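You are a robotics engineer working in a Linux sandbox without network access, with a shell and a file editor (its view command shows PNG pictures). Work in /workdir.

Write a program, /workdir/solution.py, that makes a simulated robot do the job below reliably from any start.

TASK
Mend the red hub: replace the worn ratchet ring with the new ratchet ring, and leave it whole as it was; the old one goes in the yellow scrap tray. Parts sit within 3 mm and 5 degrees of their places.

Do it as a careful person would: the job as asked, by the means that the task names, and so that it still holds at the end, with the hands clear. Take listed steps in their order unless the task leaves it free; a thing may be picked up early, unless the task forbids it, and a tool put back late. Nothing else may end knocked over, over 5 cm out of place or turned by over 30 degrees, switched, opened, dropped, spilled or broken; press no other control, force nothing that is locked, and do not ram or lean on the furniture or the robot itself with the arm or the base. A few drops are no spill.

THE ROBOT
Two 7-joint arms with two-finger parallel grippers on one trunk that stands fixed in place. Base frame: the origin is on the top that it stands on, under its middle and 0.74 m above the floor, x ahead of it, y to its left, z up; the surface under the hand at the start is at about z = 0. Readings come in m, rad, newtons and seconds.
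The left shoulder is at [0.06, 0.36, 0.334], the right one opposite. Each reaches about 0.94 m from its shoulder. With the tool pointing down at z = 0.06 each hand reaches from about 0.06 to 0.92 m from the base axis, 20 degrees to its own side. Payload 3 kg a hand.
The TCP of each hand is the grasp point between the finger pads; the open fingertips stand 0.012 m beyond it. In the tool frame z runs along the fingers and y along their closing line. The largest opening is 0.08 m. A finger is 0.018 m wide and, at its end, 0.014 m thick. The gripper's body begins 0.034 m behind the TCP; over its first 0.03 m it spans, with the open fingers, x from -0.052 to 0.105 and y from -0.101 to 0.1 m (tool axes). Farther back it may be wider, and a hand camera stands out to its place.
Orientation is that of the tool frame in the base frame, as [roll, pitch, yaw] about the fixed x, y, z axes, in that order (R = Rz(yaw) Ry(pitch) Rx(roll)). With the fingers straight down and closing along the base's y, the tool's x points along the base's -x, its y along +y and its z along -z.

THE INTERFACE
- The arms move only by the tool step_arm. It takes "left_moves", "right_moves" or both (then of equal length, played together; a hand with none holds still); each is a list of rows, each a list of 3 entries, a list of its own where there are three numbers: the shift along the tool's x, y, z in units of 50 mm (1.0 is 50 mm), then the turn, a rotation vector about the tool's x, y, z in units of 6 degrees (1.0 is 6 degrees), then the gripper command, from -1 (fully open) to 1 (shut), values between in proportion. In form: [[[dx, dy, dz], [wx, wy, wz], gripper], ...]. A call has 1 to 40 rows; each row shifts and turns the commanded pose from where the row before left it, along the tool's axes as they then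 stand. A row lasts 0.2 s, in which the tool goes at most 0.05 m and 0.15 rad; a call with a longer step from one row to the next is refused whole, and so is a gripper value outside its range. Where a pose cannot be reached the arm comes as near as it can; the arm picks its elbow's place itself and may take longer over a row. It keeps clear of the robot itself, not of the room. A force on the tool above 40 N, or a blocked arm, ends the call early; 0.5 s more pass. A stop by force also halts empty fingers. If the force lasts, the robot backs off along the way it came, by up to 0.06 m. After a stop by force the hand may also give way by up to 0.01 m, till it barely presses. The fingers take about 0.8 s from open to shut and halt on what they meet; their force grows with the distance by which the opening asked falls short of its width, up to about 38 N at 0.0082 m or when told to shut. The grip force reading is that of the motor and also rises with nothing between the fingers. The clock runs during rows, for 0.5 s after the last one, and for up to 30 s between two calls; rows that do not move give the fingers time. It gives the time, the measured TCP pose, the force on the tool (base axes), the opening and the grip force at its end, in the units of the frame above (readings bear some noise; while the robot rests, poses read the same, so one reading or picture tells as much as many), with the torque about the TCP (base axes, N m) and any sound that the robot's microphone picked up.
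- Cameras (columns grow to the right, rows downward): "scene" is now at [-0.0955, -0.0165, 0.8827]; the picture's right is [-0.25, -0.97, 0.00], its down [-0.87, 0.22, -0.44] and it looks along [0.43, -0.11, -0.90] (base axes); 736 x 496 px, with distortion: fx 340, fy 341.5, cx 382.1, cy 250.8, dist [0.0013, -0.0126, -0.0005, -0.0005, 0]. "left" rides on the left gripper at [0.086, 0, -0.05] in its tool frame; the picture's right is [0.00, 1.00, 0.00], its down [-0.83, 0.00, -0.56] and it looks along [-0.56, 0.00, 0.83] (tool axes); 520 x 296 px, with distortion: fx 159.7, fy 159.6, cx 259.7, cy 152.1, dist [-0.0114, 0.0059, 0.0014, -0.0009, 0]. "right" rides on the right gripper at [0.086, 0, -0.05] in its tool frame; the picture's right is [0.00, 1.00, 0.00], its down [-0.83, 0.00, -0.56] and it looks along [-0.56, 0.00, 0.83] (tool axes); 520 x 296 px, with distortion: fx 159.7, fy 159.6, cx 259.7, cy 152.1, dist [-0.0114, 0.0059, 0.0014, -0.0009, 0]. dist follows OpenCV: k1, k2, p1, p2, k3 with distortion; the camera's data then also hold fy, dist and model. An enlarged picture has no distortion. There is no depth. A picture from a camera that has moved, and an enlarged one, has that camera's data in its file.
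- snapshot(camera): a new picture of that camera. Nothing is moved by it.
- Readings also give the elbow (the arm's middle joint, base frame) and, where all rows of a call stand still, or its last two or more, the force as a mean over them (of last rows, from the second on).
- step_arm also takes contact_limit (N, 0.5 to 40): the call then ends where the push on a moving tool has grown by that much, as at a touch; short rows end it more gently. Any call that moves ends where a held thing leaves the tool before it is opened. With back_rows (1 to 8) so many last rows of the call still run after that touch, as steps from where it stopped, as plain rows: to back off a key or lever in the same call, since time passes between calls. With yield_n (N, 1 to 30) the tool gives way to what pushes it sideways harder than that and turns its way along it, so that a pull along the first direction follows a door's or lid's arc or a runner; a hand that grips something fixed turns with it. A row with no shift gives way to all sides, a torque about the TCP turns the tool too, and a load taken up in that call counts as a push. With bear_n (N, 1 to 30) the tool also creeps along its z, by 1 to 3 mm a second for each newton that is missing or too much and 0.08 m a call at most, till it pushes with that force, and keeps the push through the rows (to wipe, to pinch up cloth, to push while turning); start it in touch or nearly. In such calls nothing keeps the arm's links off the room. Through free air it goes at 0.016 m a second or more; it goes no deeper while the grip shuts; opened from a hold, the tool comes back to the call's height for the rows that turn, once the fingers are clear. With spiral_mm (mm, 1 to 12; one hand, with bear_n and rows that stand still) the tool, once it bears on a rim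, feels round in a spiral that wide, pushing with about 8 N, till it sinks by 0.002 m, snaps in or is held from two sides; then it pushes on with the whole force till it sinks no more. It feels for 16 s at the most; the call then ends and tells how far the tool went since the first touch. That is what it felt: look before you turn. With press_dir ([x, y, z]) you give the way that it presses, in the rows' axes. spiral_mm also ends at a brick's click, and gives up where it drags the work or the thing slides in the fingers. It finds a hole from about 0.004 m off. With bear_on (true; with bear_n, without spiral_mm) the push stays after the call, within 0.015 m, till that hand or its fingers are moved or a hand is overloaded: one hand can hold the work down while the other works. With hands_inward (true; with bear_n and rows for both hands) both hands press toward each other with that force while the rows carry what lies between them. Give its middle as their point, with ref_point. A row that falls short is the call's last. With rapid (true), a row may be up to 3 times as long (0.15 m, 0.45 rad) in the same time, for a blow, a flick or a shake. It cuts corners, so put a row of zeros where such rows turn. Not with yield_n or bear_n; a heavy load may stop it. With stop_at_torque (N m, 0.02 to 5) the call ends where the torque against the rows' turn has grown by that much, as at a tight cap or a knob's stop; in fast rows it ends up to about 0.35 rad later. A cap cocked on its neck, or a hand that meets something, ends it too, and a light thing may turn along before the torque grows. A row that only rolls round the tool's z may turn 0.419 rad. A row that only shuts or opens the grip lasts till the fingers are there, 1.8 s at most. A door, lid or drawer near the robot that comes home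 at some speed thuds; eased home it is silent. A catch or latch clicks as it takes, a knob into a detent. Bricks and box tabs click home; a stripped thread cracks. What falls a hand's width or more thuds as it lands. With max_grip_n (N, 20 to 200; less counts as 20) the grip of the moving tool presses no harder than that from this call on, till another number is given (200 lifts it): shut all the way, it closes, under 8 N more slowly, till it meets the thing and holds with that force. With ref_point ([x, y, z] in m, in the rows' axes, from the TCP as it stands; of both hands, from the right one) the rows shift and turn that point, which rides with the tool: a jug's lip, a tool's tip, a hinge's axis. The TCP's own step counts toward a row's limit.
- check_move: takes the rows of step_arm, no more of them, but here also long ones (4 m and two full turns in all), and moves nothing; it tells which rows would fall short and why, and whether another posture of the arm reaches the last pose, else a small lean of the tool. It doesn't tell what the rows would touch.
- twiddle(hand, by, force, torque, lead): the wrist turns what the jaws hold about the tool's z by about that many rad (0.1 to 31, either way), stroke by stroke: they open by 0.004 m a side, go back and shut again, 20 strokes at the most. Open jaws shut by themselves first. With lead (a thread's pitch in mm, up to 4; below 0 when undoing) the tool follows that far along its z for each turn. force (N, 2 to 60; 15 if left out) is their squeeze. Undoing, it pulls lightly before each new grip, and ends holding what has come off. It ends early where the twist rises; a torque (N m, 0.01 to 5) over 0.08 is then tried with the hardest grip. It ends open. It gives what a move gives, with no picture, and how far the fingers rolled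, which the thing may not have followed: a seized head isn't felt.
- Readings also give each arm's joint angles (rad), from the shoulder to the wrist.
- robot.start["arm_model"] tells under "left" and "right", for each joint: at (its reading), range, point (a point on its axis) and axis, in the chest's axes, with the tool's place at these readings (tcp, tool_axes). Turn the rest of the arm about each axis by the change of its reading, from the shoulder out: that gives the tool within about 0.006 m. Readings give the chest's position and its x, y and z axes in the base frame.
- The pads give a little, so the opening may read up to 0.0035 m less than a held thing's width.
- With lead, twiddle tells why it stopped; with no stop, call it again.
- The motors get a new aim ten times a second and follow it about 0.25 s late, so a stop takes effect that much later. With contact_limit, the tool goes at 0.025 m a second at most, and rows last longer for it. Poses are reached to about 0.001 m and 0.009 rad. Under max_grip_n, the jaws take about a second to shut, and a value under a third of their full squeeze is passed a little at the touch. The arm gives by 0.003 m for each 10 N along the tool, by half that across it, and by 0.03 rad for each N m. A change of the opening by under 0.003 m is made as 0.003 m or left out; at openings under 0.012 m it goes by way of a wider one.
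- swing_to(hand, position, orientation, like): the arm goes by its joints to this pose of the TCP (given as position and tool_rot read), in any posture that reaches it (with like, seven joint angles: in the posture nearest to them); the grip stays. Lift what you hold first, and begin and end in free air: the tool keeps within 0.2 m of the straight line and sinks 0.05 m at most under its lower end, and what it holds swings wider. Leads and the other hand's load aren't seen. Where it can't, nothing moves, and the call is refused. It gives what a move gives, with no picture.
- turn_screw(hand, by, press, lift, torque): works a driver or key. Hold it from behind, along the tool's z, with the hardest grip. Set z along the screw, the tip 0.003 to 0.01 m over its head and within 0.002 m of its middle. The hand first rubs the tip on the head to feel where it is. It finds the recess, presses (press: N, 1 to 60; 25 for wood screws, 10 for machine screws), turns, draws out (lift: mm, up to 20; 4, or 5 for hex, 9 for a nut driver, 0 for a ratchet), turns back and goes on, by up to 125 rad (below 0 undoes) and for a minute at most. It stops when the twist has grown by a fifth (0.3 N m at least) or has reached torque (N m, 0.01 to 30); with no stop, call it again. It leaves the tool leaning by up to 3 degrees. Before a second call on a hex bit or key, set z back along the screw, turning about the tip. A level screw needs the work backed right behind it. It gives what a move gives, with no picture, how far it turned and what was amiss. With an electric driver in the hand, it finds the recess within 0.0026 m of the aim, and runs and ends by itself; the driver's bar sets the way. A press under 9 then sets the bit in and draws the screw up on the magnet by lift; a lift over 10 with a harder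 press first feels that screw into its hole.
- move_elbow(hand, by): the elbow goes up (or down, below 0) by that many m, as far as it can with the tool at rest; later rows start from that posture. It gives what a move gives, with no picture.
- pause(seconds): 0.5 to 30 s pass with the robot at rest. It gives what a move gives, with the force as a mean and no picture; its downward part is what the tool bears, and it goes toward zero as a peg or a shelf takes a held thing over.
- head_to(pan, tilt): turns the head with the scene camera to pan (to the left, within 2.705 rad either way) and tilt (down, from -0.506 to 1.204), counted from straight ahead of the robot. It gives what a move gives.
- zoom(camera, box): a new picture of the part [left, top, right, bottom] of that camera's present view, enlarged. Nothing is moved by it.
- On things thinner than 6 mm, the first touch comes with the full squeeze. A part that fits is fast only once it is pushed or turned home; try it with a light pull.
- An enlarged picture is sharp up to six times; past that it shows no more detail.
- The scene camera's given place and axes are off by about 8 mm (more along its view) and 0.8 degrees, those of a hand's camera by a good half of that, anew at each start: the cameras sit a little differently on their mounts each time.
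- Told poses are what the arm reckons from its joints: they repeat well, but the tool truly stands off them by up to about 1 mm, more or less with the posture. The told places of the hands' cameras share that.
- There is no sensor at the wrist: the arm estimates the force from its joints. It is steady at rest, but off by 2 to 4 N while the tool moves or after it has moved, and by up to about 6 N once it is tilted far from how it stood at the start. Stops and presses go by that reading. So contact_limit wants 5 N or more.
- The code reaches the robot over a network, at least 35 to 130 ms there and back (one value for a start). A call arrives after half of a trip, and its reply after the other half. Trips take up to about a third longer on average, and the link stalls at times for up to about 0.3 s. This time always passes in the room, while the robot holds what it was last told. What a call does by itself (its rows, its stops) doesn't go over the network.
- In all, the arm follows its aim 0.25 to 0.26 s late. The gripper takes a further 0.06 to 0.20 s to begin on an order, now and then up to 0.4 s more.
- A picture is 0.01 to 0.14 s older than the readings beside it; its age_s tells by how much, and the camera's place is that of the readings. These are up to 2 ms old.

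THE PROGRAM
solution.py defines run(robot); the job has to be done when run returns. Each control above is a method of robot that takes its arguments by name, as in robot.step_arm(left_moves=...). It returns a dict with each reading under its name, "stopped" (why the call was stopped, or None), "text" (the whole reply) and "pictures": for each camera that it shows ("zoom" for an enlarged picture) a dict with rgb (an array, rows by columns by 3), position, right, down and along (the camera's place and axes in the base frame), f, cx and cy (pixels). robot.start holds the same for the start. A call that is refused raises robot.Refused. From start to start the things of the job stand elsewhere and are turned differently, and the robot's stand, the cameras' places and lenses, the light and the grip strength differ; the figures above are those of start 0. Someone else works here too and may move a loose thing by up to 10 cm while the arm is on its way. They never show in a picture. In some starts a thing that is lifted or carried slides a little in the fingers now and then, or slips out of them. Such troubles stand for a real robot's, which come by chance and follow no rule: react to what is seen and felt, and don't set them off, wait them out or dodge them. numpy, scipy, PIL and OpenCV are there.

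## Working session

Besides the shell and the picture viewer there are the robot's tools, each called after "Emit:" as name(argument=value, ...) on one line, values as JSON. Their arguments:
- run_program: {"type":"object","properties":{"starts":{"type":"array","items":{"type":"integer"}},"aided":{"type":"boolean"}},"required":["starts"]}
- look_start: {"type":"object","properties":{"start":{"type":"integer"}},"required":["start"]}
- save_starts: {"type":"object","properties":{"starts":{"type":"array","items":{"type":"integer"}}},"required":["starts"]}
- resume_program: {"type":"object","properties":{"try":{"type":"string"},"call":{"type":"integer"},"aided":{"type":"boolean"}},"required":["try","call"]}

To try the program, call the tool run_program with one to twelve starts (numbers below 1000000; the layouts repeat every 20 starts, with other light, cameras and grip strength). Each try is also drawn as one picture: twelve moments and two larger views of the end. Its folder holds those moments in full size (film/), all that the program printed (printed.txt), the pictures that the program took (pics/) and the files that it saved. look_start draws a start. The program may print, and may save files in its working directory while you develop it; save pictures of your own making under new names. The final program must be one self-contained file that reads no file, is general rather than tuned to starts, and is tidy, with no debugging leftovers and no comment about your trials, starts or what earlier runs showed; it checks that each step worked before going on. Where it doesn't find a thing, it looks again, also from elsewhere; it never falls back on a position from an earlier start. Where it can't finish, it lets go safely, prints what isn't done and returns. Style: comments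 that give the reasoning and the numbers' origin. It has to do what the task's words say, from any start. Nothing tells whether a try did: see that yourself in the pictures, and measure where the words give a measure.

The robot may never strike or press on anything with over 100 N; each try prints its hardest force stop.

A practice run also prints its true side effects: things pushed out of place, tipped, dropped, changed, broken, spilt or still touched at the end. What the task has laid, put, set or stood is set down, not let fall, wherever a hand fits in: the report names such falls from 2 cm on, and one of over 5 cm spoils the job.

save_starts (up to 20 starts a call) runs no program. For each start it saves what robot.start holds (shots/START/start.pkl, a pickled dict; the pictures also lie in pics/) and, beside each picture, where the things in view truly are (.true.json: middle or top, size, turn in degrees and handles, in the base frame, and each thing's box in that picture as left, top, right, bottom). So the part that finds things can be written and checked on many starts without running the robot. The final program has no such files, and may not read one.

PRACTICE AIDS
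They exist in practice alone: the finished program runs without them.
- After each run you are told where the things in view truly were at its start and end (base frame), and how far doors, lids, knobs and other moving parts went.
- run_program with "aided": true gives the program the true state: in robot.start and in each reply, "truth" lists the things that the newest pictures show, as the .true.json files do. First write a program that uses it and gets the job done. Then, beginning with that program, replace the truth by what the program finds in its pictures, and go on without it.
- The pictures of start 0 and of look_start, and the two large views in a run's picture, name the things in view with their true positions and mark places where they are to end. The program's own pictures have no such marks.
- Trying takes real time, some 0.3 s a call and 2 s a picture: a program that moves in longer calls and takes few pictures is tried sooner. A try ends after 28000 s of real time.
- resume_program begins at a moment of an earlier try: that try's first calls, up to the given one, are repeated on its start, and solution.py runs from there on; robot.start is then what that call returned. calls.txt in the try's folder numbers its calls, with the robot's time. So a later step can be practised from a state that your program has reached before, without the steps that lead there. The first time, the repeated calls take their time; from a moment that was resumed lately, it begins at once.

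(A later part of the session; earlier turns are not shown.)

```bash
cd /workdir && cat src/i_job2.py
```

```text
    # Taking and putting.

    def ways_in(self, part, arms):
        """Arms and grips for the part, the best first. Where the map leaves no room
        at all it may only be too cautious, so the least cramped grips come last."""
        pose = part.pose
        if on_axle(part):
            heights, choices = self.heights_at_axle(), [[end_grips(part, pose)]]
        else:
            heights = self.heights(without=part, likely=True)
            choices = (kind(part, pose) for kind in (useful_grips, spare_grips))
        chances = []
        for arm, grips in (pair for families in choices for pair in itertools.product(arms, families)):
            tools = [tool for tool, _ in grips]
            openings = [breadth(part, inv(tool) @ pose) + SLACK for tool in tools]
            for number in itertools.islice(self.fitting(arm, tools, openings, heights, (ROOMY, SNUG)), 4):
                yield arm, *grips[number]
            chances += [(arm, *pair) for pair in zip(grips, openings)]

        doubts = {}
        rooms = {arm: [self.room(arm, heights, margins) for margins in (SNUG, (0, 0))] for arm in arms}
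        for arm, (tool, tilt), opening in chances:
            fingers, hand = carry(tool, finger_points(opening)), carry(tool, HAND)
            near, inside = (room.overlap(fingers, hand) for room in rooms[arm])
            # The map is up to 50 mm too high. The hand feels a touch, but the forearm does not.
            joints = arm.solve(tool) if near.any() and inside.max() < 50 * MM else None
            if (joints is not None and not rooms[arm][1].overlap(hand=arm.link_points(joints)).any()
                    and arm.can_sink(tool, ABOVE_HUB)):
                doubt = np.count_nonzero(near) + 2 * inside.sum() / MM + 5.5 * arms.index(arm)
                doubts.setdefault(doubt, (arm, tool, tilt))
        for doubt in sorted(doubts)[:12]:
            yield doubts[doubt]

    def take(self, part, arms):
        """Grip the part and lift it clear."""
        if on_axle(part):
            self.use(self.arms[0])
            arms = self.arms[:1]
            if not self.check_axle(part):
                raise Trouble(f"the {part.name} is not on the hub")
        planned, part.square = part.pose, on_axle(part) or lean(part.pose) < STANDING
        for attempt, (arm, tool, part.tilt) in enumerate(self.ways_in(part, arms)):
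            dbg('   grip', part.name, arm.side, tool[:3, 3], np.degrees([np.pi - lean(tool), part.tilt]))  #D
            self.use(arm)
            widest = breadth(part, inv(tool) @ planned)
            if on_axle(part):
                if not (self.travel(shift(z=ABOVE_HUB - tool[2, 3]) @ tool) and arm.can_go(tool)):
                    continue
                arm.open_to(widest + SLACK)
            elif not self.approach(tool, widest + SLACK, part):
                continue
            elif not self.still_there(part):
                raise Trouble(f"the {part.name} is no longer where it was")
            elif gap(part.pose, planned)[1] > 90 * DEG:
                raise Trouble(f"the {part.name} lies the other way round")
            # Where the fingers keep meeting something, a shallower grip has to do.
            if arm.lower(self.off_the_axle(part.pose @ inv(planned) @ tool)) < min(2 + attempt, 5) * MM:
                break
            arm.rise(HOVER)
            part.pose = planned
        else:
            part.pose = None        # a fresh map may show more room
            raise Trouble(f"the {part.name} lies where no hand can grip it")

        arm.open_to(0)
        part.in_hand, part.gripped = inv(arm.tool) @ part.pose, min(arm.opening, part.width)
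        # The pads give, so the opening reads up to 3.5 mm under the width. A fallen part may
        # be taken by its faces. The body's foot is 5 mm wider, and a finger fits in its hollow.
        endways = part.in_hand[1, 2]
        narrowest = part.width if abs(endways) < 0.3 else min(0.8 * part.width, part.height)
        if not narrowest - 4.5 * MM < arm.opening < widest + (2 if part.square else 6) * MM:
            self.let_go(part)
            raise Trouble(f"the fingers missed the {part.name}")
        sunk = max(part.height - arm.opening, 0) * round(endways)
        part.in_hand[1, 3] -= (part.in_hand @ part.middle)[1, 3] + sunk / 2     # the jaws centre it
        way = AXLE_TOP + 15 * MM - part.pose[2, 3] if on_axle(part) else 20 * MM
        part.pose, part.where = None, "hand"
        # The cap takes up to 25 N, for which the arm stretches by 8 mm: so slowly at first.
        if arm.rise(14 * MM, 2 * MM) or arm.rise(way - 8 * MM):
            raise Trouble(f"the {part.name} does not come free")

    def still_there(self, part):
        """A last look before the grip. Something may hide the part from here, so it counts
        for nothing where a search has found the part again after just such a look."""
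        pose, missed = part.pose, part.missed
        if not self.check(part, pose):
            part.missed = pose
            if missed is not None and gap(missed @ part.middle, pose @ part.middle)[0] < 5 * MM:
                part.pose = pose
        return part.pose is not None

    def off_the_axle(self, tool):
        """Raised, if the gripper's body would otherwise come down on the axle's top."""
        if norm((tool - self.bench.hub)[:2, 3]) > 0.02:
            return tool
        top = carry(inv(tool) @ self.bench.hub, ring_of(6.1 * MM, AXLE_TOP))
        return shift(z=max(0, (top[:, 2].min() + PALM - MM) / tool[2, 2])) @ tool

    def let_go(self, part):
        """Open, and draw the hand straight up and off the part."""
        self.arm.open_to(max(self.arm.opening + SLACK, part.release()))
        # A slip is reported late, when the hand has gone on by a few centimetres.
        part.where = "axle" if norm((self.arm.tool - self.bench.hub)[:2, 3]) < 0.07 else "bench"
        part.pose, part.near = None, self.arm.tool[:2, 3]
        self.arm.rise(HOVER, 8 * MM)

    def measure_in_hand(self, part):
        """See how the part sits in the fingers now; it may have slid or tipped."""
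        arm = self.arm
        pose = arm.tool @ part.in_hand
        if arm.opening > part.gripped - 4 * MM:
            view = arm.look_at(carry(pose, part.corners()), 9 * MM)
            slides = grid(span(8 * MM, 0.5 * MM), span(0.5 * MM, 0.5 * MM), span(13 * MM, 0.5 * MM))
            tips = span(24 * DEG, 4 * DEG)
            middle = shift(*(part.in_hand @ part.middle)[:3, 3])
            guesses = [arm.tool @ middle @ turn(y=tip) @ inv(middle) @ part.in_hand for tip in tips]
            # Depth shows only faintly in one view, so no change is assumed without cause.
            costs = [0.006 * abs(slides[:, 0]) / MM + 0.002 * abs(slides[:, 2]) / MM
                     + 0.003 * abs(tip) / DEG for tip in tips]
            pose, agreement = seek(part.shape, [view], guesses, slides @ arm.tool[:3, :3].T,
                                   [0.7 * MM] * 3 + [DEG], costs=costs, blur=0.2 * MM)
            dbg('   in hand', (inv(arm.tool) @ pose - part.in_hand)[:3, 3] * 1000, rotvec(inv(arm.tool) @ pose @ inv(part.in_hand)) / DEG)  #D
            if shows(part, pose, agreement, [view]):
                # Along the line of sight, the picture is no surer than what was expected.
                pose, sight = inv(arm.tool) @ pose, arm.mount[:3, 3] - middle[:3, 3]
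                deeper = (pose @ part.middle - middle)[:3, 3] @ sight / norm(sight)
                part.in_hand = shift(*-np.clip(deeper / 2, -MM, MM) * sight / norm(sight)) @ pose
                return True
            return False
        raise Trouble(f"the {part.name} is no longer in the fingers")

    def spots(self):
        """Bare places on the bench, the best first: roomy, about 13 cm from the hub,
        and not so near the robot's own body that the arm is cramped."""
        room = cv2.distanceTransform((self.heights() == 0).astype(np.uint8), cv2.DIST_L2, 5) * CELL
        merit = 1 + 3 * np.minimum(room, 0.055) - 0.6 * abs(away_from(self.bench.hub[:3, 3]) - 0.13)
        for place, wanted in [(np.zeros(2), 0.24)] + [(arm.shoulder, 0.3) for arm in self.arms]:
            merit -= (wanted - away_from(place)).clip(0)
        for place in self.blocked:
            merit[away_from(place) < 0.03] = 0
        return list(itertools.islice(peaks(merit * (room > 0.03), 0.03, 0), 100))

    def set_down(self, part, places, level, taker=None):
        """Set the held part down at the best of these places, on a surface this high; if a
        taker is named, so that this arm has a useful grip on it. False if there is no way."""
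        arm = self.arm
        yaw = np.arctan2(-arm.tool[0, 1], arm.tool[1, 1])

        def tool_for(place, spin, tip):
            pose = hand_down((0, 0, 0), yaw + spin, part.tilt + tip) @ part.in_hand
            if part.square and not tip:
                pose = levelled(pose)
            pose = shift(*place - (pose @ part.middle)[:2, 3]) @ pose
            tool = part.rested(pose, level) @ inv(part.in_hand)
            return shift(z=max(0, SKIM - carry(tool, HAND)[:, 2].min())) @ tool

        def settled(pose):
            return part.rested(levelled(pose) if lean(pose) < part.topples else pose, level)

        heights, opening = self.heights(likely=True), part.release()
        resting = settled(tool_for(np.zeros(2), 0, 0) @ part.in_hand)
        grips = [tool for family in useful_grips(part, resting) for tool, _ in family]

        @functools.cache
        def handy(x, y, spin):
            tools = [shift(x, y) @ turn(z=spin) @ tool for tool in grips]
            # Turning a part takes much room, and it may roll a little first.
            margins = [TIGHT if lean(resting) < STANDING else ROOMY]
            return next(self.fitting(taker, tools, opening, heights, margins), -1) >= 0

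        def ways_down():
            """A flat part may be set down on its edge, for more room or more reach."""
            for tip in TILTS[abs(TILTS) <= max(part.topples - 40 * DEG, 0) * part.square]:
                choices = [(place, spin, tip) for place in places for spin in SPINS]
                tools = [tool_for(*choice) for choice in choices]
                numbers = (number for number in self.fitting(arm, tools, opening, heights) if not taker
                           or handy(*choices[number][0], choices[number][1] * (lean(resting) > STANDING)))
                for number in itertools.islice(numbers, 4):
                    yield tools[number], choices[number]

        for tool, choice in ways_down():
            dbg('   down', part.name, arm.side, tool[:3, 3], np.degrees([part.tilt, choice[2]]))  #D
            if not self.approach(tool, opening, part):
                continue
            if not self.still_free(part, choice[0], level):
                self.give_up(choice[0], "something has moved")
            self.measure_in_hand(part)
            # Aimed 3 mm too deep, so that it is the touch that ends the way.
            if arm.lower(shift(z=-3 * MM) @ tool_for(*choice)) > 12 * MM:
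                arm.rise(HOVER)
                self.give_up(choice[0], "something is in the way")
            pose = arm.tool @ part.in_hand
            arm.rise(0.7 * MM)
            self.let_go(part)
            part.where = "bench"
            self.check(part, settled(pose), 10 * MM if lean(pose) < 5 * DEG else 20 * MM)
            return True
        return False

    def give_up(self, place, why):
        """This place cannot be used, so the map is wrong and has to be made anew."""
        self.blocked.append(place)
        self.resurvey()
        raise Trouble(f"{why} where the {self.held().name} was to go")

    def still_free(self, part, place, level):
        """Someone else works here too, so a place is looked at just before it is used."""
        patch = np.vstack([ring_of(radius * MM, level) for radius in (6, 12, 18, 24)]) + [*place, 0]
        view = self.arm.look_at(patch, 20 * MM)
        pixels = view.project(patch)
        load = view.project(carry(self.arm.tool @ part.in_hand, part.corners()))
        pixels = pixels[pixels[:, 1] < load[:, 1].min() - 10]
        wanted = coloured(view, "gold") if level else plain(view, 2).astype(np.float32)
        dbg('   free', len(pixels), sample(wanted, pixels[None]).mean() if len(pixels) else -1)  #D
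        return not len(pixels) or sample(wanted, pixels[None]).mean() > 0.9

    def in_tray(self, part):
        """Whether the part has yellow all round it, as the tray may have been moved."""
        around = ring_of(part.shape.radius + 7 * MM, TRAY_FLOOR) + [*part.pose[:2, 3], 0]
        view = self.arm.look_at(around, 10 * MM)
        dbg('   in tray', sample(coloured(view, "gold"), view.project(around)[None]).mean())  #D
        return sample(coloured(view, "gold"), view.project(around)[None]).mean() > 0.7

    def tray_places(self):
        """Places well inside the tray, as it stands now, the middle first."""
        if self.bench.tray is None:
            self.resurvey()
        if self.bench.tray is None:
            raise Stuck("no yellow tray was found")
        depth = self.bench.tray.depth(PLACES)
        return list(peaks(depth, 0.01, 0.032))

    def thread(self, part):
        """Lower the held part over the axle to its seat, and let go of it there.
        False if it is held at a tilt for which the hand has no room at the hub."""
        arm = self.arm

        def tool_for(z, spin):
            pose = hand_down((0, 0, 0), self.hub_yaw + spin, part.tilt) @ part.in_hand
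            pose = shift(*(self.bench.hub - pose)[:3, 3] + [0, 0, z]) @ levelled(pose)
            return pose @ inv(part.in_hand)

        tools = [tool_for(part.seat, spin) for spin in SPINS]
        for number in self.fitting(arm, tools, part.release(), self.heights_at_axle(), [TIGHT]):
            if self.travel(tool_for(AXLE_TOP + 28 * MM, SPINS[number])):
                break
        else:
            return False
        spin = SPINS[number]
        for _ in range(3):
            self.measure_in_hand(part)
            home = self.off_the_axle(tool_for(part.seat - MM, spin))
            arm.lower(tool_for(AXLE_TOP + 3 * MM, spin))
            self.slide_on(home, 2.5 * MM + LOOSE * (part is self.cap))
            dbg('   thread', part.name, (arm.tool - home)[:3, 3] * 1000)  #D
            if (arm.tool @ part.in_hand)[2, 3] < AXLE_TOP - 4 * MM:
                break
            arm.rise(28 * MM)       # it stands on the axle's top: measure again
        else:
            raise Trouble(f"the {part.name} does not go over the axle")
        self.let_go(part)
        self.check_axle(part)
        return True

    def slide_on(self, home, near):
        """Down the axle till the hand is this near home. Its bevels take up about 1 mm
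        of error, at some 12 N; where the part stops on a rim, it is tried all round."""
        arm = self.arm
        for aside in [np.zeros(3)] * 2 + list(ring_of(1.2 * MM, 0, 6)[[0, 3, 1, 5, 2, 4]]):
            left = arm.tool[2, 3] - home[2, 3]
            if left < near:
                return
            if aside.any():
                arm.step(arm.rows(shift(*aside[:2], left + 1.5 * MM) @ home, 3 * MM))
            if not arm.rise(home[2, 3] - arm.tool[2, 3], 2 * MM, contact_limit=14):
                return

    def press_cap(self):
        """Push the cap home with the shut fingers, for a grip can pull it out again as it
        opens. It snaps in at up to about 25 N, and the robot itself stops at 40 N. The arm
        gives by 0.3 mm for each newton, so a step of 1.5 mm adds 5 N at the most."""
        arm, cap = self.arms[0], self.cap
        for _ in range(3):
            self.bring(cap, "hub")
            self.use(arm)
            if not self.travel(self.hub_hand(ABOVE_HUB)):
                raise Stuck("the arm cannot get over the hub")
            arm.open_to(0)
            snaps = arm.heard.count("snap")
            arm.lower(self.hub_hand(cap.seat + cap.height + TIPS - 2 * MM))
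            for _ in range(20):
                home = arm.heard.count("snap") > snaps or arm.reading("force")[2] > 30
                if home or arm.rise(-1.5 * MM, 0.75 * MM):
                    break
            arm.rise(14 * MM, 2 * MM)
            arm.open_to(OPEN)
            self.check_axle(cap)
            # A picture hardly tells loose from fast, but coming loose makes a pop.
            self.cap_is_fast = cap.where == "hub" and arm.heard.rfind("snap") > arm.heard.rfind("pop")
            if self.cap_is_fast:
                return
        raise Stuck("the end cap does not stay home")

    # The order of the work.

    def advance(self, part, goal):
        """Do the next thing that brings this part nearer to its goal."""
        main, other = self.arms
        if part.where != "hand":
            if part.pose is None:
                return self.search(part)
            # The arm that takes it should be one that can also deliver it.
            arms = [other, main] if goal == "tray" and part.relayed else [main, other]
            self.take(part, arms)
        fit_for_axle = part.square and part.tilt in TILTS[:4] and self.arm is main
        if goal == "hub" and fit_for_axle and self.thread(part):
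            return
        if goal == "tray" and self.set_down(part, self.tray_places(), TRAY_FLOOR):
            if part.pose is not None and self.in_tray(part):
                part.where = "tray"
            return
        # By way of the bench it gets a better grip, or comes to the other arm.
        part.relayed = goal == "tray" and self.arm is main
        if not any(self.set_down(part, self.spots(), 0, taker)
                   for taker in (other if part.relayed else main, None)):
            raise Stuck(f"there is no place for the {part.name}")

    def bring(self, part, goal):
        """Step by step till the part is there, or the same trouble has come five times."""
        troubles = collections.Counter()
        for _ in range(30):
            if part.where == goal and part.pose is not None:
                return
            try:
                self.advance(part, goal)
            except Trouble as trouble:
                print(trouble)
                if part.where == "hand" and self.arm.opening < part.gripped - 4 * MM:
                    self.robot.pause(seconds=3)     # it may still be rolling
                    self.let_go(part)
                troubles[str(trouble)] += 1
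                if troubles[str(trouble)] == 5:
                    break
        raise Stuck(f"the {part.name} did not get to the {goal}")

    def mend(self):
        for arm in self.arms:       # back from the wall, before anything is swung
            if arm.tool[0, 3] > 0.46:
                arm.step(arm.rows(shift(x=0.46 - arm.tool[0, 3]) @ arm.tool, 25 * MM))
        for self.arm in self.arms + self.arms[:1]:
            self.park()
        self.arm = None
        self.find_hub()
        self.find_new_ring()
        for part in (self.cap, self.body, self.spring):
            self.bring(part, "bench")
        self.bring(self.worn, "tray")
        self.measure_axle()
        for part in (self.new, self.spring, self.body, self.cap):
            self.bring(part, "hub")
        self.press_cap()
        if not self.inspect(self.worn, self.worn.pose[:2, 3], sides=1):     # someone may have moved it
            self.worn.pose = None
        self.bring(self.worn, "tray")

    def unfinished(self):
        """The steps that are still to do."""
        steps = [] if self.worn.where == "tray" else ["the worn ring has to go in the tray"]
        order = self.new, self.spring, self.body, self.cap
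        steps += [f"the {part.name} has to go on the hub"
                  for part in itertools.dropwhile(lambda part: part.where == "hub", order)]
        return steps + ([] if self.cap_is_fast else ["the end cap has to be pressed home"])

    def leave(self):
        """Put down what is still in the hand, and take the hand away from the work."""
        part = self.held()
        if part:
            with reported("no good place to put it down"):
                self.set_down(part, self.spots(), 0)
        with reported("the hand is not clear"):
            if self.held():         # then straight down, till it stands on whatever is there
                self.arm.rise(-self.arm.tool[2, 3], 2 * MM, contact_limit=TOUCH)
                self.let_go(part)
            if self.arm and not self.park():
                self.arm.rise(HOVER)


@contextlib.contextmanager
def reported(what):
    """Whatever goes wrong is printed, so that the hand can still let go and leave."""
    try:
        yield
    except Exception as reason:
        print(f"{what}: {reason}")
        dbg(traceback.format_exc())  #D


def run(robot):
    job = Job(robot)
    with reported("the job has stopped"):
        job.mend()
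        print("The hub is mended, and the worn ring lies in the scrap tray.")
    for step in job.unfinished():
        print(f"Not done: {step}.")
    job.leave()
```

```bash
cd /workdir && cat src/d_parts.py src/e_arm.py
```

```text
# ---------------------------------------------------------------- the things
# Sizes in mm, measured in close-ups. The hub's heights count from the bench,
# a part's from its own underside.

HUB = Shape([(0, 105), (29, 105), (29, 108), (21.2, 108), (21.2, 117), (20, 118),
             (15.2, 118), (15.2, 119), (9.5, 119), (9.5, 131.5), (7.5, 134.5),
             (7.5, 168), (6.1, 170), (0, 170)])
RING = Shape([(10.3, -0.3), (14.8, 0.5), (15, 8.6), (9.9, 8.8)])
SPRING = Shape([(11.8, -0.3), (12.6, 0.5), (12.6, 6.3), (11.3, 6.6)])
BODY = Shape([(16, 0), (19.9, -0.5), (19.9, 3.3), (16.8, 3.1), (17.5, 38.4), (15.6, 40.5),
              (13.4, 40), (9.2, 40), (7.8, 39.5), (7.8, 17), (16, 17)])
CAP = Shape([(7.8, 0), (11.1, 0), (11.1, 11), (9.5, 12), (9.6, 16), (5.9, 16), (5.9, 10), (7.8, 10)])

AXLE_TOP = HUB.high
LOOSE = 1.6 * MM                        # until it is pressed home, the cap stands this much higher
PLATE_TOP = 8 * MM                      # of the blue plate under the hub's clamp
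TRAY_FLOOR, TRAY_RIM = 4 * MM, 30 * MM


class Part:
    """One loose part of the hub, and what is known of its whereabouts."""

    def __init__(self, name, shape, colour, width, height, wall, seat, hold, topples, least):
        self.name, self.shape, self.colour = name, shape, colour
        self.width, self.height = width * MM, height * MM
        self.wall = np.array(wall) * MM     # between these heights it has that width
        self.seat = seat * MM           # height of its underside on the hub
        self.hold = hold * MM           # height of the TCP over its underside in a grip
        self.topples = topples * DEG    # leaning less than this, it falls back on its foot
        self.least = least              # on the axle, other edges agree with it less than this
        self.middle = shift(z=self.height / 2)
        self.pose = None                # None while nobody knows where it is
        self.near = None                # where it was last seen or held
        self.where = "hub"              # "hub" (seated), "axle", "bench", "tray" or "hand"
        self.in_hand = None             # its pose in the tool's frame
        self.gripped = 0.0              # the opening with which it was taken
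        self.tilt = 0.0                 # the hand's tilt for setting it down from this grip
        self.square = True              # it was gripped standing, so it can be held plumb
        self.searches = 0
        self.missed = None              # where the last look before a grip did not show it
        self.relayed = False            # it was left on the bench for the other arm

    def corners(self):
        """Points round its outer edges, in its own frame."""
        section = self.shape.sections[0]
        outer = section[section[:, 0] > 0.8 * self.shape.radius]
        outer[:, 1] = np.interp(outer[:, 1], [self.shape.low, self.shape.high], [0, self.height])
        return np.vstack([ring_of(radius + 0.4 * MM, z) for radius, z in outer])

    def release(self):
        """The opening at which the fingers come away clear of the held part."""
        return 2 * abs(carry(self.in_hand, self.corners())[:, 1]).max() + 11 * MM

    def rested(self, pose, level):
        """The same pose, raised or lowered till the part touches this level."""
        return shift(z=level - carry(pose, self.corners())[:, 2].min()) @ pose

    def afloat(self, pose):
        """The same pose, raised if the measurement has sunk the part into the bench."""
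        return max(pose, self.rested(pose, 0), key=lambda each: each[2, 3])


def on_axle(part):
    return part.where in ("hub", "axle")


def make_parts():
    """The fingertips stand 12 mm beyond the TCP. The holds keep them 1.3 to 3 mm
    over whatever a part rests on, and above the body's wide foot. A part topples
    at atan(radius of its foot / height of its middle)."""
    return (Part("end cap", CAP, "silver", 22, 16, (0, 10), 160, 15, 52, 0.56),
            Part("freehub body", BODY, "black", 35, 40, (16, 34), 120, 24, 42, 0.5),
            Part("spring", SPRING, "silver", 26, 7, (0, 7), 129, 13.3, 72, 0.56),
            Part("worn ring", RING, "brown", 30, 9, (0, 9), 120, 14.5, 72, 0.38),
            Part("new ring", RING, "gold", 30, 9, (0, 9), 120, 14.5, 72, 0.38))


def coloured(view, colour):
    """1 where the picture has this colour, judged against the grey of the bench."""
    red, green, blue = np.moveaxis((view.smooth ** 2 + 0.01) / view.grey, 2, 0)
    warm, cool = red / green, blue / green
    glare = view.smooth[..., 0] > 0.98      # there a yellow metal comes out pale
    return {
        "red": warm > 2.0,
        "blue": blue > 1.35 * red,
        "gold": (cool < 0.62) & (warm > 0.95) & (warm < 1.6) & (green > 0.2) | glare & (cool < 0.85),
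        "brown": (warm > 1.2) & (warm < 2.2) & (cool < 1.0) & (cool > 0.55) & (green < 0.6),
        "black": np.maximum(red, green) < 0.27,
        "silver": (abs(warm - 1) < 0.2) & (abs(cool - 1) < 0.25) & (green > 0.2),
    }[colour].astype(np.float32)


def edges_seen(shape, pose, view, hub, step=1.5 * MM):
    """The edges of a shape at this pose that the view shows, the hub hiding some."""
    eye = view.camera[:3, 3]
    points, tangents = shape.edges(carry(inv(pose), eye), step)
    if hub is None or norm(pose[:2, 3] - hub[:2, 3]) > 0.03:
        return points, tangents
    seen = ~HUB.hides(carry(inv(hub) @ pose, points), carry(inv(hub), eye))
    return points[seen], tangents[seen]


def seek(shape, views, guesses, moves, spread, hub=None, costs=None, blur=0.5 * MM, tries=1):
    """Try each guess at a shape's pose with each of the moves, refine the best
    few, and return the best pose with its agreement. spread holds how far that may
    shift along x, y, z and tip; costs what is taken off for each guess and move."""
    found = []
    for number, guess in enumerate(guesses):
        score = -costs[number] if costs is not None else 0
        for view in views:
            pose = inv(view.camera) @ guess
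            edges = edges_seen(shape, guess, view, hub, max(1.5 * MM, 2.5 * blur))
            pixels = round(blur * view.focal / max(pose[2, 3], 0.05), 0)
            score = score + view.agreement(pose, *edges, moves @ view.camera[:3, :3], pixels) / len(views)
        found.append((score.max(), shift(*moves[score.argmax()]) @ guess))
    found.sort(key=lambda pair: -pair[0])
    return max((refined(shape, views, pose, spread, hub) for _, pose in found[:tries]),
               key=lambda pair: pair[1])


def refined(shape, views, pose, spread, hub):
    middle = shift(z=(shape.low + shape.high) / 2)
    edges = [edges_seen(shape, pose, view, hub) for view in views]

    def moved(numbers):
        return shift(*numbers[:3]) @ pose @ middle @ turn(*numbers[3:]) @ inv(middle)

    def model(numbers):
        return [(view, inv(view.camera) @ moved(numbers), *e) for view, e in zip(views, edges)]

    numbers = fit(model, np.zeros(5), [*spread, spread[3]], reaches=(4, 3, 2, 2))
    return moved(numbers), np.mean([view.agreement(*rest) for view, *rest in model(numbers)])


def shows(part, pose, agreement, views, hub=None, least=0.3):
    """Whether this really is the part: its edges agree and it has its colour. Half of
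    a shiny part may mirror its surroundings, so a third of it in colour will do."""
    shares = []
    for view in views:
        eye = view.camera[:3, 3]
        skin = carry(pose, part.shape.skin(carry(inv(pose), eye)))
        if hub is not None:
            skin = skin[~HUB.hides(carry(inv(hub), skin), carry(inv(hub), eye))]
        if len(skin):
            shares.append(sample(coloured(view, part.colour), view.project(skin)[None]).mean())
    dbg('   shows', part.name, agreement, np.mean(shares), pose[:3, 3], lean(pose) / DEG)  #D
    return agreement > least and len(shares) > 0 and np.mean(shares) > 0.3


def right_way(part, pose, views):
    """The pose, turned over if need be. The new ring's outline is the same both ways
    up, but its underside has 18 teeth. They make its brightness ripple by 1.3 %
    or more round the face, where the flat top stays under 0.4 %."""
    for view in views if part.name == "new ring" else []:
        eye = carry(inv(pose @ part.middle), view.camera[:3, 3])
        if abs(eye[2]) > 0.3 * norm(eye):
            face = carry(pose, ring_of(12.2 * MM, part.height * (eye[2] > 0), 144))
            light = np.log(sample(view.smooth[..., :2].mean(2), view.project(face)[None])[0] + 0.01)
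            toothed = norm(np.fft.rfft(light)[16:21]) / 144 > 0.008
            dbg('   teeth', norm(np.fft.rfft(light)[16:21]) / 144, eye[2] / norm(eye))  #D
            if toothed == (eye[2] > 0):
                return pose @ part.middle @ turn(y=np.pi) @ inv(part.middle)
            break
    return pose


# ---------------------------------------------------------------- the arms

OPEN = 0.08         # the largest opening
TIPS = 12 * MM      # from the TCP to the fingertips
PALM = 34 * MM      # from the TCP back to the gripper's body
HOVER = 45 * MM     # the last of the way down is made slowly, by feel
SKIM = 4.5 * MM     # a tilted hand keeps this far over the bare bench
TOUCH = 6           # N; the force estimate wanders by up to 4 N while the tool moves


def box_points(xs, ys, zs, step=10):
    """Points on the faces of a box that is given in mm."""
    axes = [np.linspace(a, b, int(np.ceil((b - a) / step)) + 1) for a, b in (xs, ys, zs)]
    points = grid(*axes)
    return points[((points == points.min(0)) | (points == points.max(0))).any(1)] * MM


# The gripper in its tool frame: body, a stub, the camera on its bar, the last link.
HAND = np.vstack([box_points((-21, 21), (-102, 102), (-105, -34)),
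                  box_points((-53, -21), (-16, 16), (-85, -46)),
                  box_points((21, 108), (-20, 20), (-90, -47)),
                  box_points((-30, 30), (-97, 97), (-152, -105), 15),
                  box_points((-45, 45), (-45, 45), (-200, -105), 15)])
FINGER = np.vstack([box_points((-9, 9), (0, 14), (-6, 12), 5),
                    box_points((-10, 10), (6, 21), (-20, -8), 7),
                    box_points((-11, 11), (12, 27), (-34, -22), 7)])
# The lower half of a unit ball, for the round housings of wrist and forearm.
BALL = np.vstack([ring_of(np.sin(a), -np.cos(a), 20) for a in np.radians([20, 45, 68, 90])])


def finger_points(opening):
    finger = FINGER + [0, opening / 2, 0]
    return np.vstack([finger, finger * [1, -1, 1]])


def pad_edges(opening):
    """Three straight edges of each pad, as the hand's camera sees them (mm): its
    tip, its far back corner, and the line where black rubber meets grey finger."""
    points, tangents = [], []
    for a, b, count in (((9.26, 2, 9.44), (9.26, 9, 9.44), 12),
                        ((-9.26, 1.5, -5.06), (-9.26, 5, -5.06), 8),
                        ((9.26, 9.36, -3), (9.26, 9.36, 9), 16)):
        for side in ([1, 1, 1], [1, -1, 1]):
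            line = (np.linspace(a, b, count) * MM + [0, opening / 2, 0]) * side
            points.append(line)
            tangents.append([(line[-1] - line[0]) / norm(line[-1] - line[0])] * count)
    return np.vstack(points), np.vstack(tangents)


def camera_pose(picture):
    axes = np.transpose([picture[name] for name in ("right", "down", "along")])
    return frame(Rotation.from_matrix(axes).as_matrix(), picture["position"])


class Arm:
    """One arm with its gripper and its camera."""

    def __init__(self, robot, side, readings):
        self.robot, self.side, self.readings = robot, side, readings
        self.heard = ""         # all sounds so far, in their order
        self.grip = -1.0
        model = robot.start["arm_model"][side]
        chest = frame(np.transpose(readings["chest axes"]), readings["chest position"])
        self.rest, self.limits = np.array(model["at"]), np.array(model["range"])
        self.pivots = carry(chest, model["point"])
        self.axes = np.array(model["axis"]) @ chest[:3, :3].T
        self.axes /= norm(self.axes, axis=1, keepdims=True)
        tool_axes = Rotation.from_matrix(np.transpose(model["tool_axes"])).as_matrix()
        self.rest_tool = chest @ frame(tool_axes, model["tcp"])
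        self.shoulder = self.pivots[0]
        # High over the bench there is room to turn the hand. The arm parks over the open
        # floor behind, which turns its shoulder's bulge away from the work. On the way
        # there it is drawn in, for partitions stand at the bench's ends, 1 m to the side.
        self.home = np.array([0.33, self.shoulder[1] / 3, 0.42])
        self.aside, self.behind = (
            shift(*self.shoulder[:2]) @ turn(z=angle * np.sign(self.shoulder[1])) @ hand_down((reach, 0, 0.48))
            for angle, reach in ((1.5, 0.42), (2.6, 0.54)))
        self.parked = False

        picture = robot.start["pictures"][side]
        self.lens = picture["f"], np.array([picture["cx"], picture["cy"]])
        self.size = np.array(picture["rgb"].shape[1::-1], float)
        self.told_mount = self.mount = inv(self.tool) @ camera_pose(picture)
        self.pad_views = []
        self.grey = None

    def reading(self, name):
        return np.array(self.readings[f"{self.side}_{name}"])

    @property
    def tool(self):
        axes = Rotation.from_euler("xyz", self.reading("tool_rot")).as_matrix()
        return frame(axes, self.reading("position"))

    @property
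    def opening(self):
        return float(self.reading("opening"))

    # The arm's own model. The postures are chosen here, so that it is known
    # beforehand where wrist and forearm will be.

    def forward(self, joints):
        """The tool's pose, and each joint's pivot and axis."""
        pose, pivots, axes = np.eye(4), [], []
        for pivot, axis, angle in zip(self.pivots, self.axes, joints - self.rest):
            pivots.append(carry(pose, pivot))
            axes.append(pose[:3, :3] @ axis)
            pose = pose @ turn(*axis * angle)
            pose[:3, 3] = pivots[-1] - pose[:3, :3] @ pivot
        return pose @ self.rest_tool, np.array(pivots), np.array(axes)

    def solve(self, tool):
        """Joint angles for this pose with the elbow straight up (third joint at 0),
        or None if there are none well inside the limits."""
        joints = np.array([0, 0, 0, 2.0, 0, np.pi - 2.0, 0])       # bent, fingers down
        ahead = tool[:3, 3] - 0.2 * tool[:3, 2] - self.shoulder    # about the wrist
        joints[0] = np.arctan2(ahead[1], ahead[0]) * self.axes[0, 2]
        pose, _, axes = self.forward(joints)
        twist = np.arctan2(pose[:3, 1] @ tool[:3, 0], pose[:3, 0] @ tool[:3, 0])
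        joints[6] = twist * np.sign(axes[6] @ pose[:3, 2])
        free = [0, 1, 3, 4, 5, 6]
        for _ in range(25):
            pose, pivots, axes = self.forward(joints)
            error = np.r_[tool[:3, 3] - pose[:3, 3], 0.3 * pose[:3, :3] @ rotvec(inv(pose) @ tool)]
            if norm(error) < MM:
                middle = self.limits[6].mean()
                joints[6] = (joints[6] - middle + np.pi) % (2 * np.pi) - np.pi + middle
                inside = abs(joints - self.limits.mean(1)) < np.ptp(self.limits, axis=1) / 2 - 0.1
                # Nearly stretched, the arm cannot follow a line. With a straight and
                # rolled wrist it can only by throwing its elbow out to one side.
                nimble = joints[3] > 0.85 and (joints[5] > 0.35 or abs(joints[4]) < 0.4)
                return joints if inside.all() and nimble else None
            slopes = np.c_[np.cross(axes, pose[:3, 3] - pivots), 0.3 * axes][free]
            step = np.linalg.solve(slopes @ slopes.T + 1e-4 * np.eye(6), slopes @ error)
            joints[free] += step * min(1, 0.5 / abs(step).max())
        return None

    def can_sink(self, tool, top):
        """Whether the arm can come straight down to this pose from the height top."""
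        return all(self.solve(shift(z=z) @ tool) is not None
                   for z in np.arange(HOVER, max(top - tool[2, 3], HOVER + MM), 0.06))

    def link_points(self, joints):
        """The undersides of wrist and forearm, which are 60 mm in radius."""
        tool, pivots, _ = self.forward(joints)
        elbow, wrist, last = pivots[3], pivots[5], carry(tool, [0, 0, -0.207])
        centres = [wrist + (elbow - wrist) * s for s in (0, 0.15, 0.3, 0.5)] + [(wrist + last) / 2]
        return np.vstack([centre + 0.06 * BALL for centre in centres])

    # Moving.

    def took(self, reply):
        self.readings.update(reply)
        self.heard += "".join(x for x in reply["text"].split("\n") if x.startswith("heard"))
        stopped = reply["stopped"] or ""
        if "left the tool" in stopped:
            raise Trouble("the part slipped out of the fingers")
        return stopped

    def step(self, rows, **options):
        for first in range(0, len(rows), 40):
            moves = {f"{self.side}_moves": rows[first:first + 40]}
            stopped = self.took(self.robot.step_arm(**moves, **options))
            if stopped:
                return stopped
        return ""

    def rows(self, goal, pace, start=None):
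        """The rows for the straight way to goal, at most pace (m) and 0.1 rad each."""
        start = self.tool if start is None else start
        distance, angle = gap(start, goal)
        count = max(1, int(np.ceil(max(distance / pace, angle / 0.1))))
        poses = [between(start, goal, k / count) for k in range(count + 1)]
        steps = [inv(a) @ b for a, b in zip(poses, poses[1:])]
        return [[(s[:3, 3] / 0.05).tolist(), (rotvec(s) / (6 * DEG)).tolist(), self.grip]
                for s in steps]

    def can_make(self, rows):
        reply = self.robot.check_move(**{f"{self.side}_moves": rows[:40]})
        return "would fall short: row" not in reply["text"]

    def can_go(self, goal):
        return self.can_make(self.rows(goal, 20 * MM))

    def rise(self, height, pace=5 * MM, **options):
        """Straight up (or down) by this much; returns why it stopped early, if it did."""
        return self.step(self.rows(shift(z=height) @ self.tool, pace), **options)

    def lower(self, goal):
        """Over goal, then down to it or to a touch; returns the way that is left.

        Friction leaves the arm up to 1 mm off its aim, and about equally far while it
        keeps going one way. So it is aimed anew twice on the way down. At 10 mm a
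        second it stops within 3 mm, or some 10 N, of even a rigid touch."""
        over = shift(z=self.tool[2, 3] - goal[2, 3]) @ goal
        if gap(self.tool, over)[0] > MM:
            self.step(self.rows(over, 3 * MM))
        for short in (12 * MM, 4 * MM, 0):
            if self.tool[2, 3] - goal[2, 3] > 1.5 * short:
                if self.step(self.rows(shift(z=short) @ goal, 2 * MM), contact_limit=TOUCH):
                    break
        return self.tool[2, 3] - goal[2, 3]

    def swing(self, joints):
        """Go to this posture by the joints. Near the other arm the robot finds no such
        way; there the tool is led along the same path in rows. False if that fails too."""
        tool, start = self.forward(joints)[0], self.reading("joint angles")
        angles = Rotation.from_matrix(tool[:3, :3]).as_euler("xyz")
        try:
            stopped = self.took(self.robot.swing_to(hand=self.side, position=tool[:3, 3].tolist(),
                                                    orientation=angles.tolist(), like=joints.tolist()))
        except self.robot.Refused:
            poses = [self.tool] + [self.forward(j)[0] for j in np.linspace(start, joints, 5)[1:]]
            rows = [row for a, b in zip(poses, poses[1:]) for row in self.rows(b, 20 * MM, a)]
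            if not self.can_make(rows):
                return False
            stopped = self.step(rows)
        if stopped:
            raise Stuck(f"the {self.side} arm has met something on its way")
        return gap(self.tool, tool)[0] < 10 * MM

    def open_to(self, opening):
        self.grip = float(np.clip(1 - 2 * opening / OPEN, -1, 1))
        self.step([[[0, 0, 0], [0, 0, 0], self.grip]])

    # Looking.

    def zoom(self, middle, times):
        """The part of the camera's view round this pixel, so many times enlarged."""
        size = self.size / np.clip(times, 1, 6)
        corner = np.clip(middle - size / 2, 0, self.size - size)
        reply = self.robot.zoom(camera=self.side, box=np.r_[corner, corner + size].tolist())
        view = View(reply["pictures"]["zoom"], self.tool @ self.mount, self.tool)
        view.grey = self.grey
        return view

    def look_at(self, points, margin):
        """A picture that holds these points, and this much room round them."""
        local = carry(inv(self.tool @ self.mount), points)
        focal, middle = self.lens
        pixels = middle + focal * local[:, :2] / np.maximum(local[:, 2:], 0.03)
        size = np.ptp(pixels, axis=0) + 2 * margin * focal / max(local[:, 2].mean(), 0.03)
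        return self.zoom((pixels.min(0) + pixels.max(0)) / 2, (self.size / size).min())

    def tiles(self):
        """Four pictures that cover the part of the view that the fingers leave free."""
        return [self.zoom(self.size * at, 2.6) for at in itertools.product((0.32, 0.68), (0.19, 0.55))]

    def pad_model(self, mount):
        return [(view, inv(mount), *edges) for view, edges in self.pad_views]

    def find_mount(self):
        """Find where the camera truly sits, from its view of the pads at two
        openings. It is told only to some 5 mm across its view and 15 mm along it."""
        self.pad_views = []
        for opening in (0.03, OPEN):
            self.open_to(opening)
            edges = pad_edges(self.opening)
            self.pad_views.append((self.look_at(carry(self.tool, edges[0]), 20 * MM), edges))
        moves = grid(span(14 * MM, 0.7 * MM), span(14 * MM, 0.7 * MM), span(27 * MM, 1.5 * MM))
        score = sum(view.agreement(*rest, moves, blur=1.5)
                    for view, *rest in self.pad_model(self.told_mount))
        six = fit(lambda x: self.pad_model(self.told_mount @ nudge(x)),
                  np.r_[-moves[score.argmax()], 0, 0, 0], MOUNT_SPREAD, prior=np.zeros(6))
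        self.mount = self.told_mount @ nudge(six)
        return min(view.agreement(*rest)[0] for view, *rest in self.pad_model(self.mount)) > 0.7


MOUNT_SPREAD = [4 * MM, 4 * MM, 8 * MM, 0.4 * DEG, 0.4 * DEG, 0.4 * DEG]
```

```bash
cd /workdir && cat src/c_edges.py; cat dev/drop.py dev/plant.py dev/t.sh dev/ed.py
```

```text
# ---------------------------------------------------------------- seeing
# Things are measured by laying the edges of their shapes over a picture. The
# hub and all its parts are round, so one kind of shape serves for all of them.

class Shape:
    """A solid of revolution about z, given by its sections as (radius, z) in mm.
    Every corner of a section is a circular edge, and so is a change of colour."""

    CELL = 0.2 * MM

    def __init__(self, *sections):
        self.sections = [np.array(s, float) * MM for s in sections]
        corners = np.vstack(self.sections)
        self.radius = corners[:, 0].max()
        self.low, self.high = corners[:, 1].min(), corners[:, 1].max()
        solid = np.zeros(self._cell(self.radius, self.high)[::-1] + 4, np.uint8)
        for section in self.sections:
            cv2.fillPoly(solid, [self._cell(*section.T).T.astype(np.int32)], 1)
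        # Worn down by two cells, or every edge would be hidden by its own face.
        self.solid = cv2.erode(solid, np.ones((5, 5), np.uint8)) > 0

    def _cell(self, radius, z):
        return np.rint(np.array([radius, z - self.low + 3 * self.CELL]) / self.CELL).astype(int)

    def hides(self, points, eye):
        ray = eye - points
        ray /= norm(ray, axis=1, keepdims=True)
        steps = np.linspace(0.1, 1, 60) ** 2 * np.hypot(2 * self.radius, self.high - self.low)
        way = points[:, None] + steps[:, None] * ray[:, None]
        col, row = self._cell(np.hypot(way[..., 0], way[..., 1]), way[..., 2])
        rows, cols = self.solid.shape
        return self.solid[np.clip(row, 0, rows - 1), np.clip(col, 0, cols - 1)].any(1)

    def edges(self, eye, step=1.5 * MM):
        """Points and tangents of the circles and outlines that show from eye."""
        points, tangents = [], []
        for section in self.sections:
            for (r, z), (dr, dz) in zip(section, np.roll(section, -1, 0) - section):
                angle = np.linspace(0, 2 * np.pi, int(2 * np.pi * r / step), endpoint=False)
                points.append(np.c_[r * np.cos(angle), r * np.sin(angle), z + 0 * angle])
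                tangents.append(np.c_[-np.sin(angle), np.cos(angle), 0 * angle])
                if dz < 2 * step:
                    continue
                graze = (r + dr / dz * (eye[2] - z)) / np.hypot(*eye[:2])
                for side in (-1, 1) if abs(graze) < 1 else ():
                    angle = np.arctan2(eye[1], eye[0]) + side * np.arccos(graze)
                    way = np.array([dr * np.cos(angle), dr * np.sin(angle), dz])
                    share = np.arange(step / 2, dz, step)[:, None] / dz
                    points.append([r * np.cos(angle), r * np.sin(angle), z] + share * way)
                    tangents.append(way / norm(way) + 0 * share)
        points, tangents = np.vstack(points), np.vstack(tangents)
        seen = ~self.hides(points, eye)
        return points[seen], tangents[seen]

    def skin(self, eye):
        """Points in the middle of the faces that show from eye."""
        middles = np.vstack([(s + np.roll(s, 1, 0)) / 2 for s in self.sections])
        points = np.vstack([ring_of(*middle) for middle in middles])
        return points[~self.hides(points, eye)]


class View:
    """An enlarged (so undistorted) picture with its camera's pose."""

    def __init__(self, picture, camera, tool=None):
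        self.rgb, self.focal = picture["rgb"], picture["f"]
        self.middle = np.array([picture["cx"], picture["cy"]])
        self.size = np.array(self.rgb.shape[1::-1])
        self.camera, self.tool = camera, tool
        self.grey = None                # the bench's colour in this camera
        # The root evens out the contrast between dark and bright things.
        self.smooth = cv2.GaussianBlur(np.sqrt(self.rgb.astype(np.float32) / 255), (0, 0), 1.0)
        gx, gy = (cv2.Sobel(self.smooth, cv2.CV_32F, *d, scale=1 / 8) for d in ((1, 0), (0, 1)))
        # Edge direction as a doubled angle, so that light-dark equals dark-light.
        field = np.dstack([(gx * gx - gy * gy).mean(2), (2 * gx * gy).mean(2)])
        self.slope = np.sqrt((gx * gx + gy * gy).mean(2))
        self.grain = float(np.percentile(self.slope, 25))
        self.fields = {0: field / (self.slope[..., None] ** 2 + (4 * self.grain) ** 2)}

    def pixels(self, points):
        """Where points given in the camera's own frame show."""
        return self.middle + self.focal * points[..., :2] / np.maximum(points[..., 2:], MM)

    def project(self, points):
        return self.pixels(carry(inv(self.camera), points))

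    def on_level(self, pixels, z):
        """The points at height z that show at these pixels."""
        flat = (np.asarray(pixels, float) - self.middle) / self.focal
        ray = np.append(flat, np.ones_like(flat[..., :1]), -1) @ self.camera[:3, :3].T
        eye = self.camera[:3, 3]
        return eye + ray * (z - eye[2]) / np.minimum(ray[..., 2:], -1e-3)

    def holds(self, pixels, border=2):
        return ((pixels >= border) & (pixels < self.size - border)).all(-1)

    def trace(self, pose, points, tangents):
        """Pixels and unit normals of edges, their pose given in the camera's frame."""
        pixels = self.pixels(carry(pose, points))
        way = self.pixels(carry(pose, points + 0.1 * MM * tangents)) - pixels
        return pixels, way[:, ::-1] * [1, -1] / (norm(way, axis=1, keepdims=True) + 1e-9)

    def agreement(self, pose, points, tangents, moves=np.zeros((1, 3)), blur=0):
        """How well the picture's edges run along these (0 for chance, 1 at best),
        for each of the moves, which are shifts in the camera's frame."""
        normals = self.trace(pose, points, tangents)[1]
        doubled = np.c_[normals[:, 0] ** 2 - normals[:, 1] ** 2, 2 * normals.prod(1)]
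        if blur not in self.fields:
            self.fields[blur] = cv2.GaussianBlur(self.fields[0], (0, 0), blur)
        field = self.fields[blur]
        points = carry(pose, points).astype(np.float32)
        batches = np.array_split(moves.astype(np.float32), len(moves) // 5000 + 1)
        return np.concatenate([
            (sample(field, self.pixels(points + batch[:, None])) * doubled).sum(2).mean(1)
            for batch in batches])

    def offsets(self, pixels, normals, reach):
        """How far along its normal the nearest good edge lies from each pixel,
        and a weight from 0 to 1 for how clear that edge is."""
        steps = span(reach + 1, 0.5)
        line = sample(self.smooth, pixels[:, None] + steps[:, None] * normals[:, None])
        slope = np.sqrt(((line[:, 2:] - line[:, :-2]) ** 2).mean(2))
        left, mid, right = slope[:, :-2], slope[:, 1:-1], slope[:, 2:]
        clear = mid ** 2 / (mid ** 2 + (5 * self.grain) ** 2) * (mid >= left) * (mid > right)
        steps = steps[2:-2]
        best = (clear * mid ** 0.3 * np.exp(-(steps / reach) ** 2)).argmax(1)
        a, b, c, weight = (v[np.arange(len(best)), best] for v in (left, mid, right, clear))
        peak = steps[best] + 0.25 * (c - a) / np.maximum(2 * b - a - c, 1e-6) * (weight > 0)
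        return peak, weight * self.holds(pixels, reach + 1)


def sample(image, pixels):
    return cv2.remap(image, pixels.astype(np.float32), None, cv2.INTER_LINEAR)


def fit(model, start, spread, reaches=(6, 4, 3, 2, 2, 1.5), prior=None):
    """Refine the numbers of a model until its edges lie on those of the pictures.

    model(numbers) lists (view, pose in that camera's frame, points, tangents).
    Each number is drawn to its prior value, within about its spread."""
    numbers, spread = np.array(start, float), np.array(spread, float)
    prior = numbers.copy() if prior is None else prior
    for reach in reaches:
        edges = model(numbers)
        traced = [view.trace(*rest) for view, *rest in edges]
        found = [edge[0].offsets(*t, reach) for edge, t in zip(edges, traced)]
        pixels, normals, miss, weight = map(np.concatenate, (*zip(*traced), *zip(*found)))
        slopes = []
        for change in np.diag(spread) * 0.01:
            moved = [v.pixels(carry(pose, p)) for v, pose, p, _ in model(numbers + change)]
            slopes.append(((np.vstack(moved) - pixels) * normals).sum(1) / 0.01)
        slopes, step = np.array(slopes), np.zeros(len(numbers))
        for _ in range(4):
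            # Cauchy weights let stray edges go; 0.3 because neighbours err alike.
            trust = 0.3 * weight / (1 + ((miss - step @ slopes) / (0.4 * reach)) ** 2)
            step = np.linalg.solve(slopes * trust @ slopes.T + np.eye(len(step)),
                                   slopes @ (trust * miss) + (prior - numbers) / spread)
        numbers += step * spread
    return numbers

# ---- dev only
import random as _r
_r.seed()
_JOB=[]; _init=Job.__init__; _TRUTH={}
_NAMES={'end cap':'axle end cap','freehub body':'black freehub body','spring':'ratchet spring','worn ring':'worn ratchet ring','new ring':'new ratchet ring'}
def _i(s,r): _init(s,r); _JOB.append(s)
Job.__init__=_i
def _truth(p,look=False):
    job=_JOB[0]
    if look: job.robot.snapshot(camera='scene')
    for n,k,o in job.robot.log[::-1][:12]:
        if isinstance(o,dict):
            for t in o.get('truth') or []:
                if t['name']==_NAMES[p.name]: return t
def _tell(p,what):
    t=_truth(p)
    if t and p.pose is not None:
        e=((p.pose@p.middle)[:3,3]-t['centre'])*1000; bad=norm(e)>3 or abs(lean(p.pose)/DEG-t['tilt'])>12 and p.name not in('spring','worn ring')
        if bad or what=='identify': dbg('## WRONG' if bad else '## RIGHT',what,p.name,e.round(1),'lean %.0f'%(lean(p.pose)/DEG),'true',t['centre'],t['tilt'])
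    elif p.pose is None: dbg('## MISSED',what,p.name,t and (t['centre'],t['tilt']))
    else: dbg('## NOTRUTH',what,p.name,p.pose[:3,3])
_id=Job.identify; _ch=Job.check
def _identify(s,p,*a,**k):
    ok=_id(s,p,*a,**k); _tell(p,'identify'); return ok
def _check(s,p,*a,**k):
    ok=_ch(s,p,*a,**k); _tell(p,'check'); return ok
Job.identify=_identify; Job.check=_check
_swing=Arm.swing; _DROPS={}
def _sw(s,j):
    ok=_swing(s,j); job=_JOB[0]; p=job.held()
    if p and _DROPS.get(p.name,0)<DROP_N and _r.random()<DROP_P.get(p.name,0) and norm((s.tool-job.bench.hub)[:2,3])>.03:
        _DROPS[p.name]=_DROPS.get(p.name,0)+1; dbg('## DROP',p.name,s.tool[:3,3])
        s.grip=1-2*(s.opening+.006)/OPEN; a=_r.random()*6.283; d=np.array([np.cos(a),np.sin(a),0])*.25; w=np.array([_r.uniform(-1,1),_r.uniform(-1,1),0])*.4
        s.step([[d.tolist(),w.tolist(),1.0],[d.tolist(),w.tolist(),s.grip],[d.tolist(),w.tolist(),s.grip]]+[[(-d).tolist(),(-w).tolist(),s.grip]]*3); s.open_to(0)
        raise Trouble("the part slipped out of the fingers")
    return ok
Arm.swing=_sw
DROP_N=1
DROP_P={'end cap':.3,'freehub body':.3,'spring':.3,'worn ring':.15,'new ring':.45}

DROP_N=0
_sd=Job.set_down; _PL={}
def _set_down(s,p,*a,**k):
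    if p.name not in _PL and _r.random()<PLANT_P:
        kind=_r.choice(KINDS); _PL[p.name]=kind; u=_r.uniform; sg=_r.choice([-1,1]); hub=s.bench.hub[:2,3]
        off,z={'plate':((u(-.02,.02),sg*u(.06,.075)),.06),'leaflet':((u(.2,.22),u(-.05,.12)),.08),'tray':((u(.07,.15),-.065),.05),
               'holder':((u(-.05,.03),-.215),.06),'far':((u(.2,.25),u(.42,.5)),.08),'pads':((u(-.08,.18),u(.23,.33)),.06)}[kind]
        for yaw in sorted(SPINS[::3],key=lambda y:abs(abs(y)-(1.57 if kind in('plate','holder') else 0))):
            t=hand_down((*(hub+off),.42 if kind in('far','leaflet','holder') else .3),yaw)
            if s.arm.solve(shift(z=z-t[2,3])@t) is not None and s.travel(t):
                s.arm.rise(.24-t[2,3],20*MM); s.arm.rise(z-.24,4*MM,contact_limit=6); dbg('## PLANT',kind,p.name,s.arm.tool[:3,3])
                s.arm.open_to(s.arm.opening+.012); s.arm.rise(t[2,3]-.045-s.arm.tool[2,3],20*MM); s.arm.open_to(0)
                raise Trouble("the part slipped out of the fingers")
    return _sd(s,p,*a,**k)
Job.set_down=_set_down
PLANT_P=.6
KINDS=['plate','leaflet','tray','holder','far','far','pads']
#!/bin/bash
# t.sh run [from] [to]: terse story with call numbers
awk -v lo=${2:-0} -v hi=${3:-99999} '{ if ($1 ~ /^[0-9]+$/) {n=$1; if ($0 !~ /stopped/) next; $0="   stop " $3 " " $5 $6 $7 " " $11} if (n>=lo && n<=hi) print n, $0 }' /workdir/runs/$1/out.txt | grep -v " seat \| free \| in hand \|scene \|survey hub\|whole hub\| ring \[(\|in tray\|looking for\|slipped out\| identify [12] \|axle 0" | grep -v "${X:-shows}" | sed 's/np.float[0-9]*//g; s/array//g; s/freehub //; s/end cap/cap/; s/  */ /g; s/\[ /[/g; s/\(\.[0-9][0-9][0-9]\)[0-9]*/\1/g' | cut -c1-${W:-130}
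def sub(f,a,b):
    import glob
    f=glob.glob(f'/workdir/src/{f}_*.py')[0]; s=open(f).read()
    assert s.count(a)==1,(f,s.count(a),a[:60]); open(f,'w').write(s.replace(a,b))
def cut(f,a,z,b):
    "replace from a up to (not including) z"
    import glob
    f=glob.glob(f'/workdir/src/{f}_*.py')[0]; s=open(f).read()
    assert s.count(a)==1,(f,s.count(a),a[:60]); i=s.index(a); j=s.index(z,i+len(a)) if z else len(s)
    open(f,'w').write(s[:i]+b+s[j:])
```

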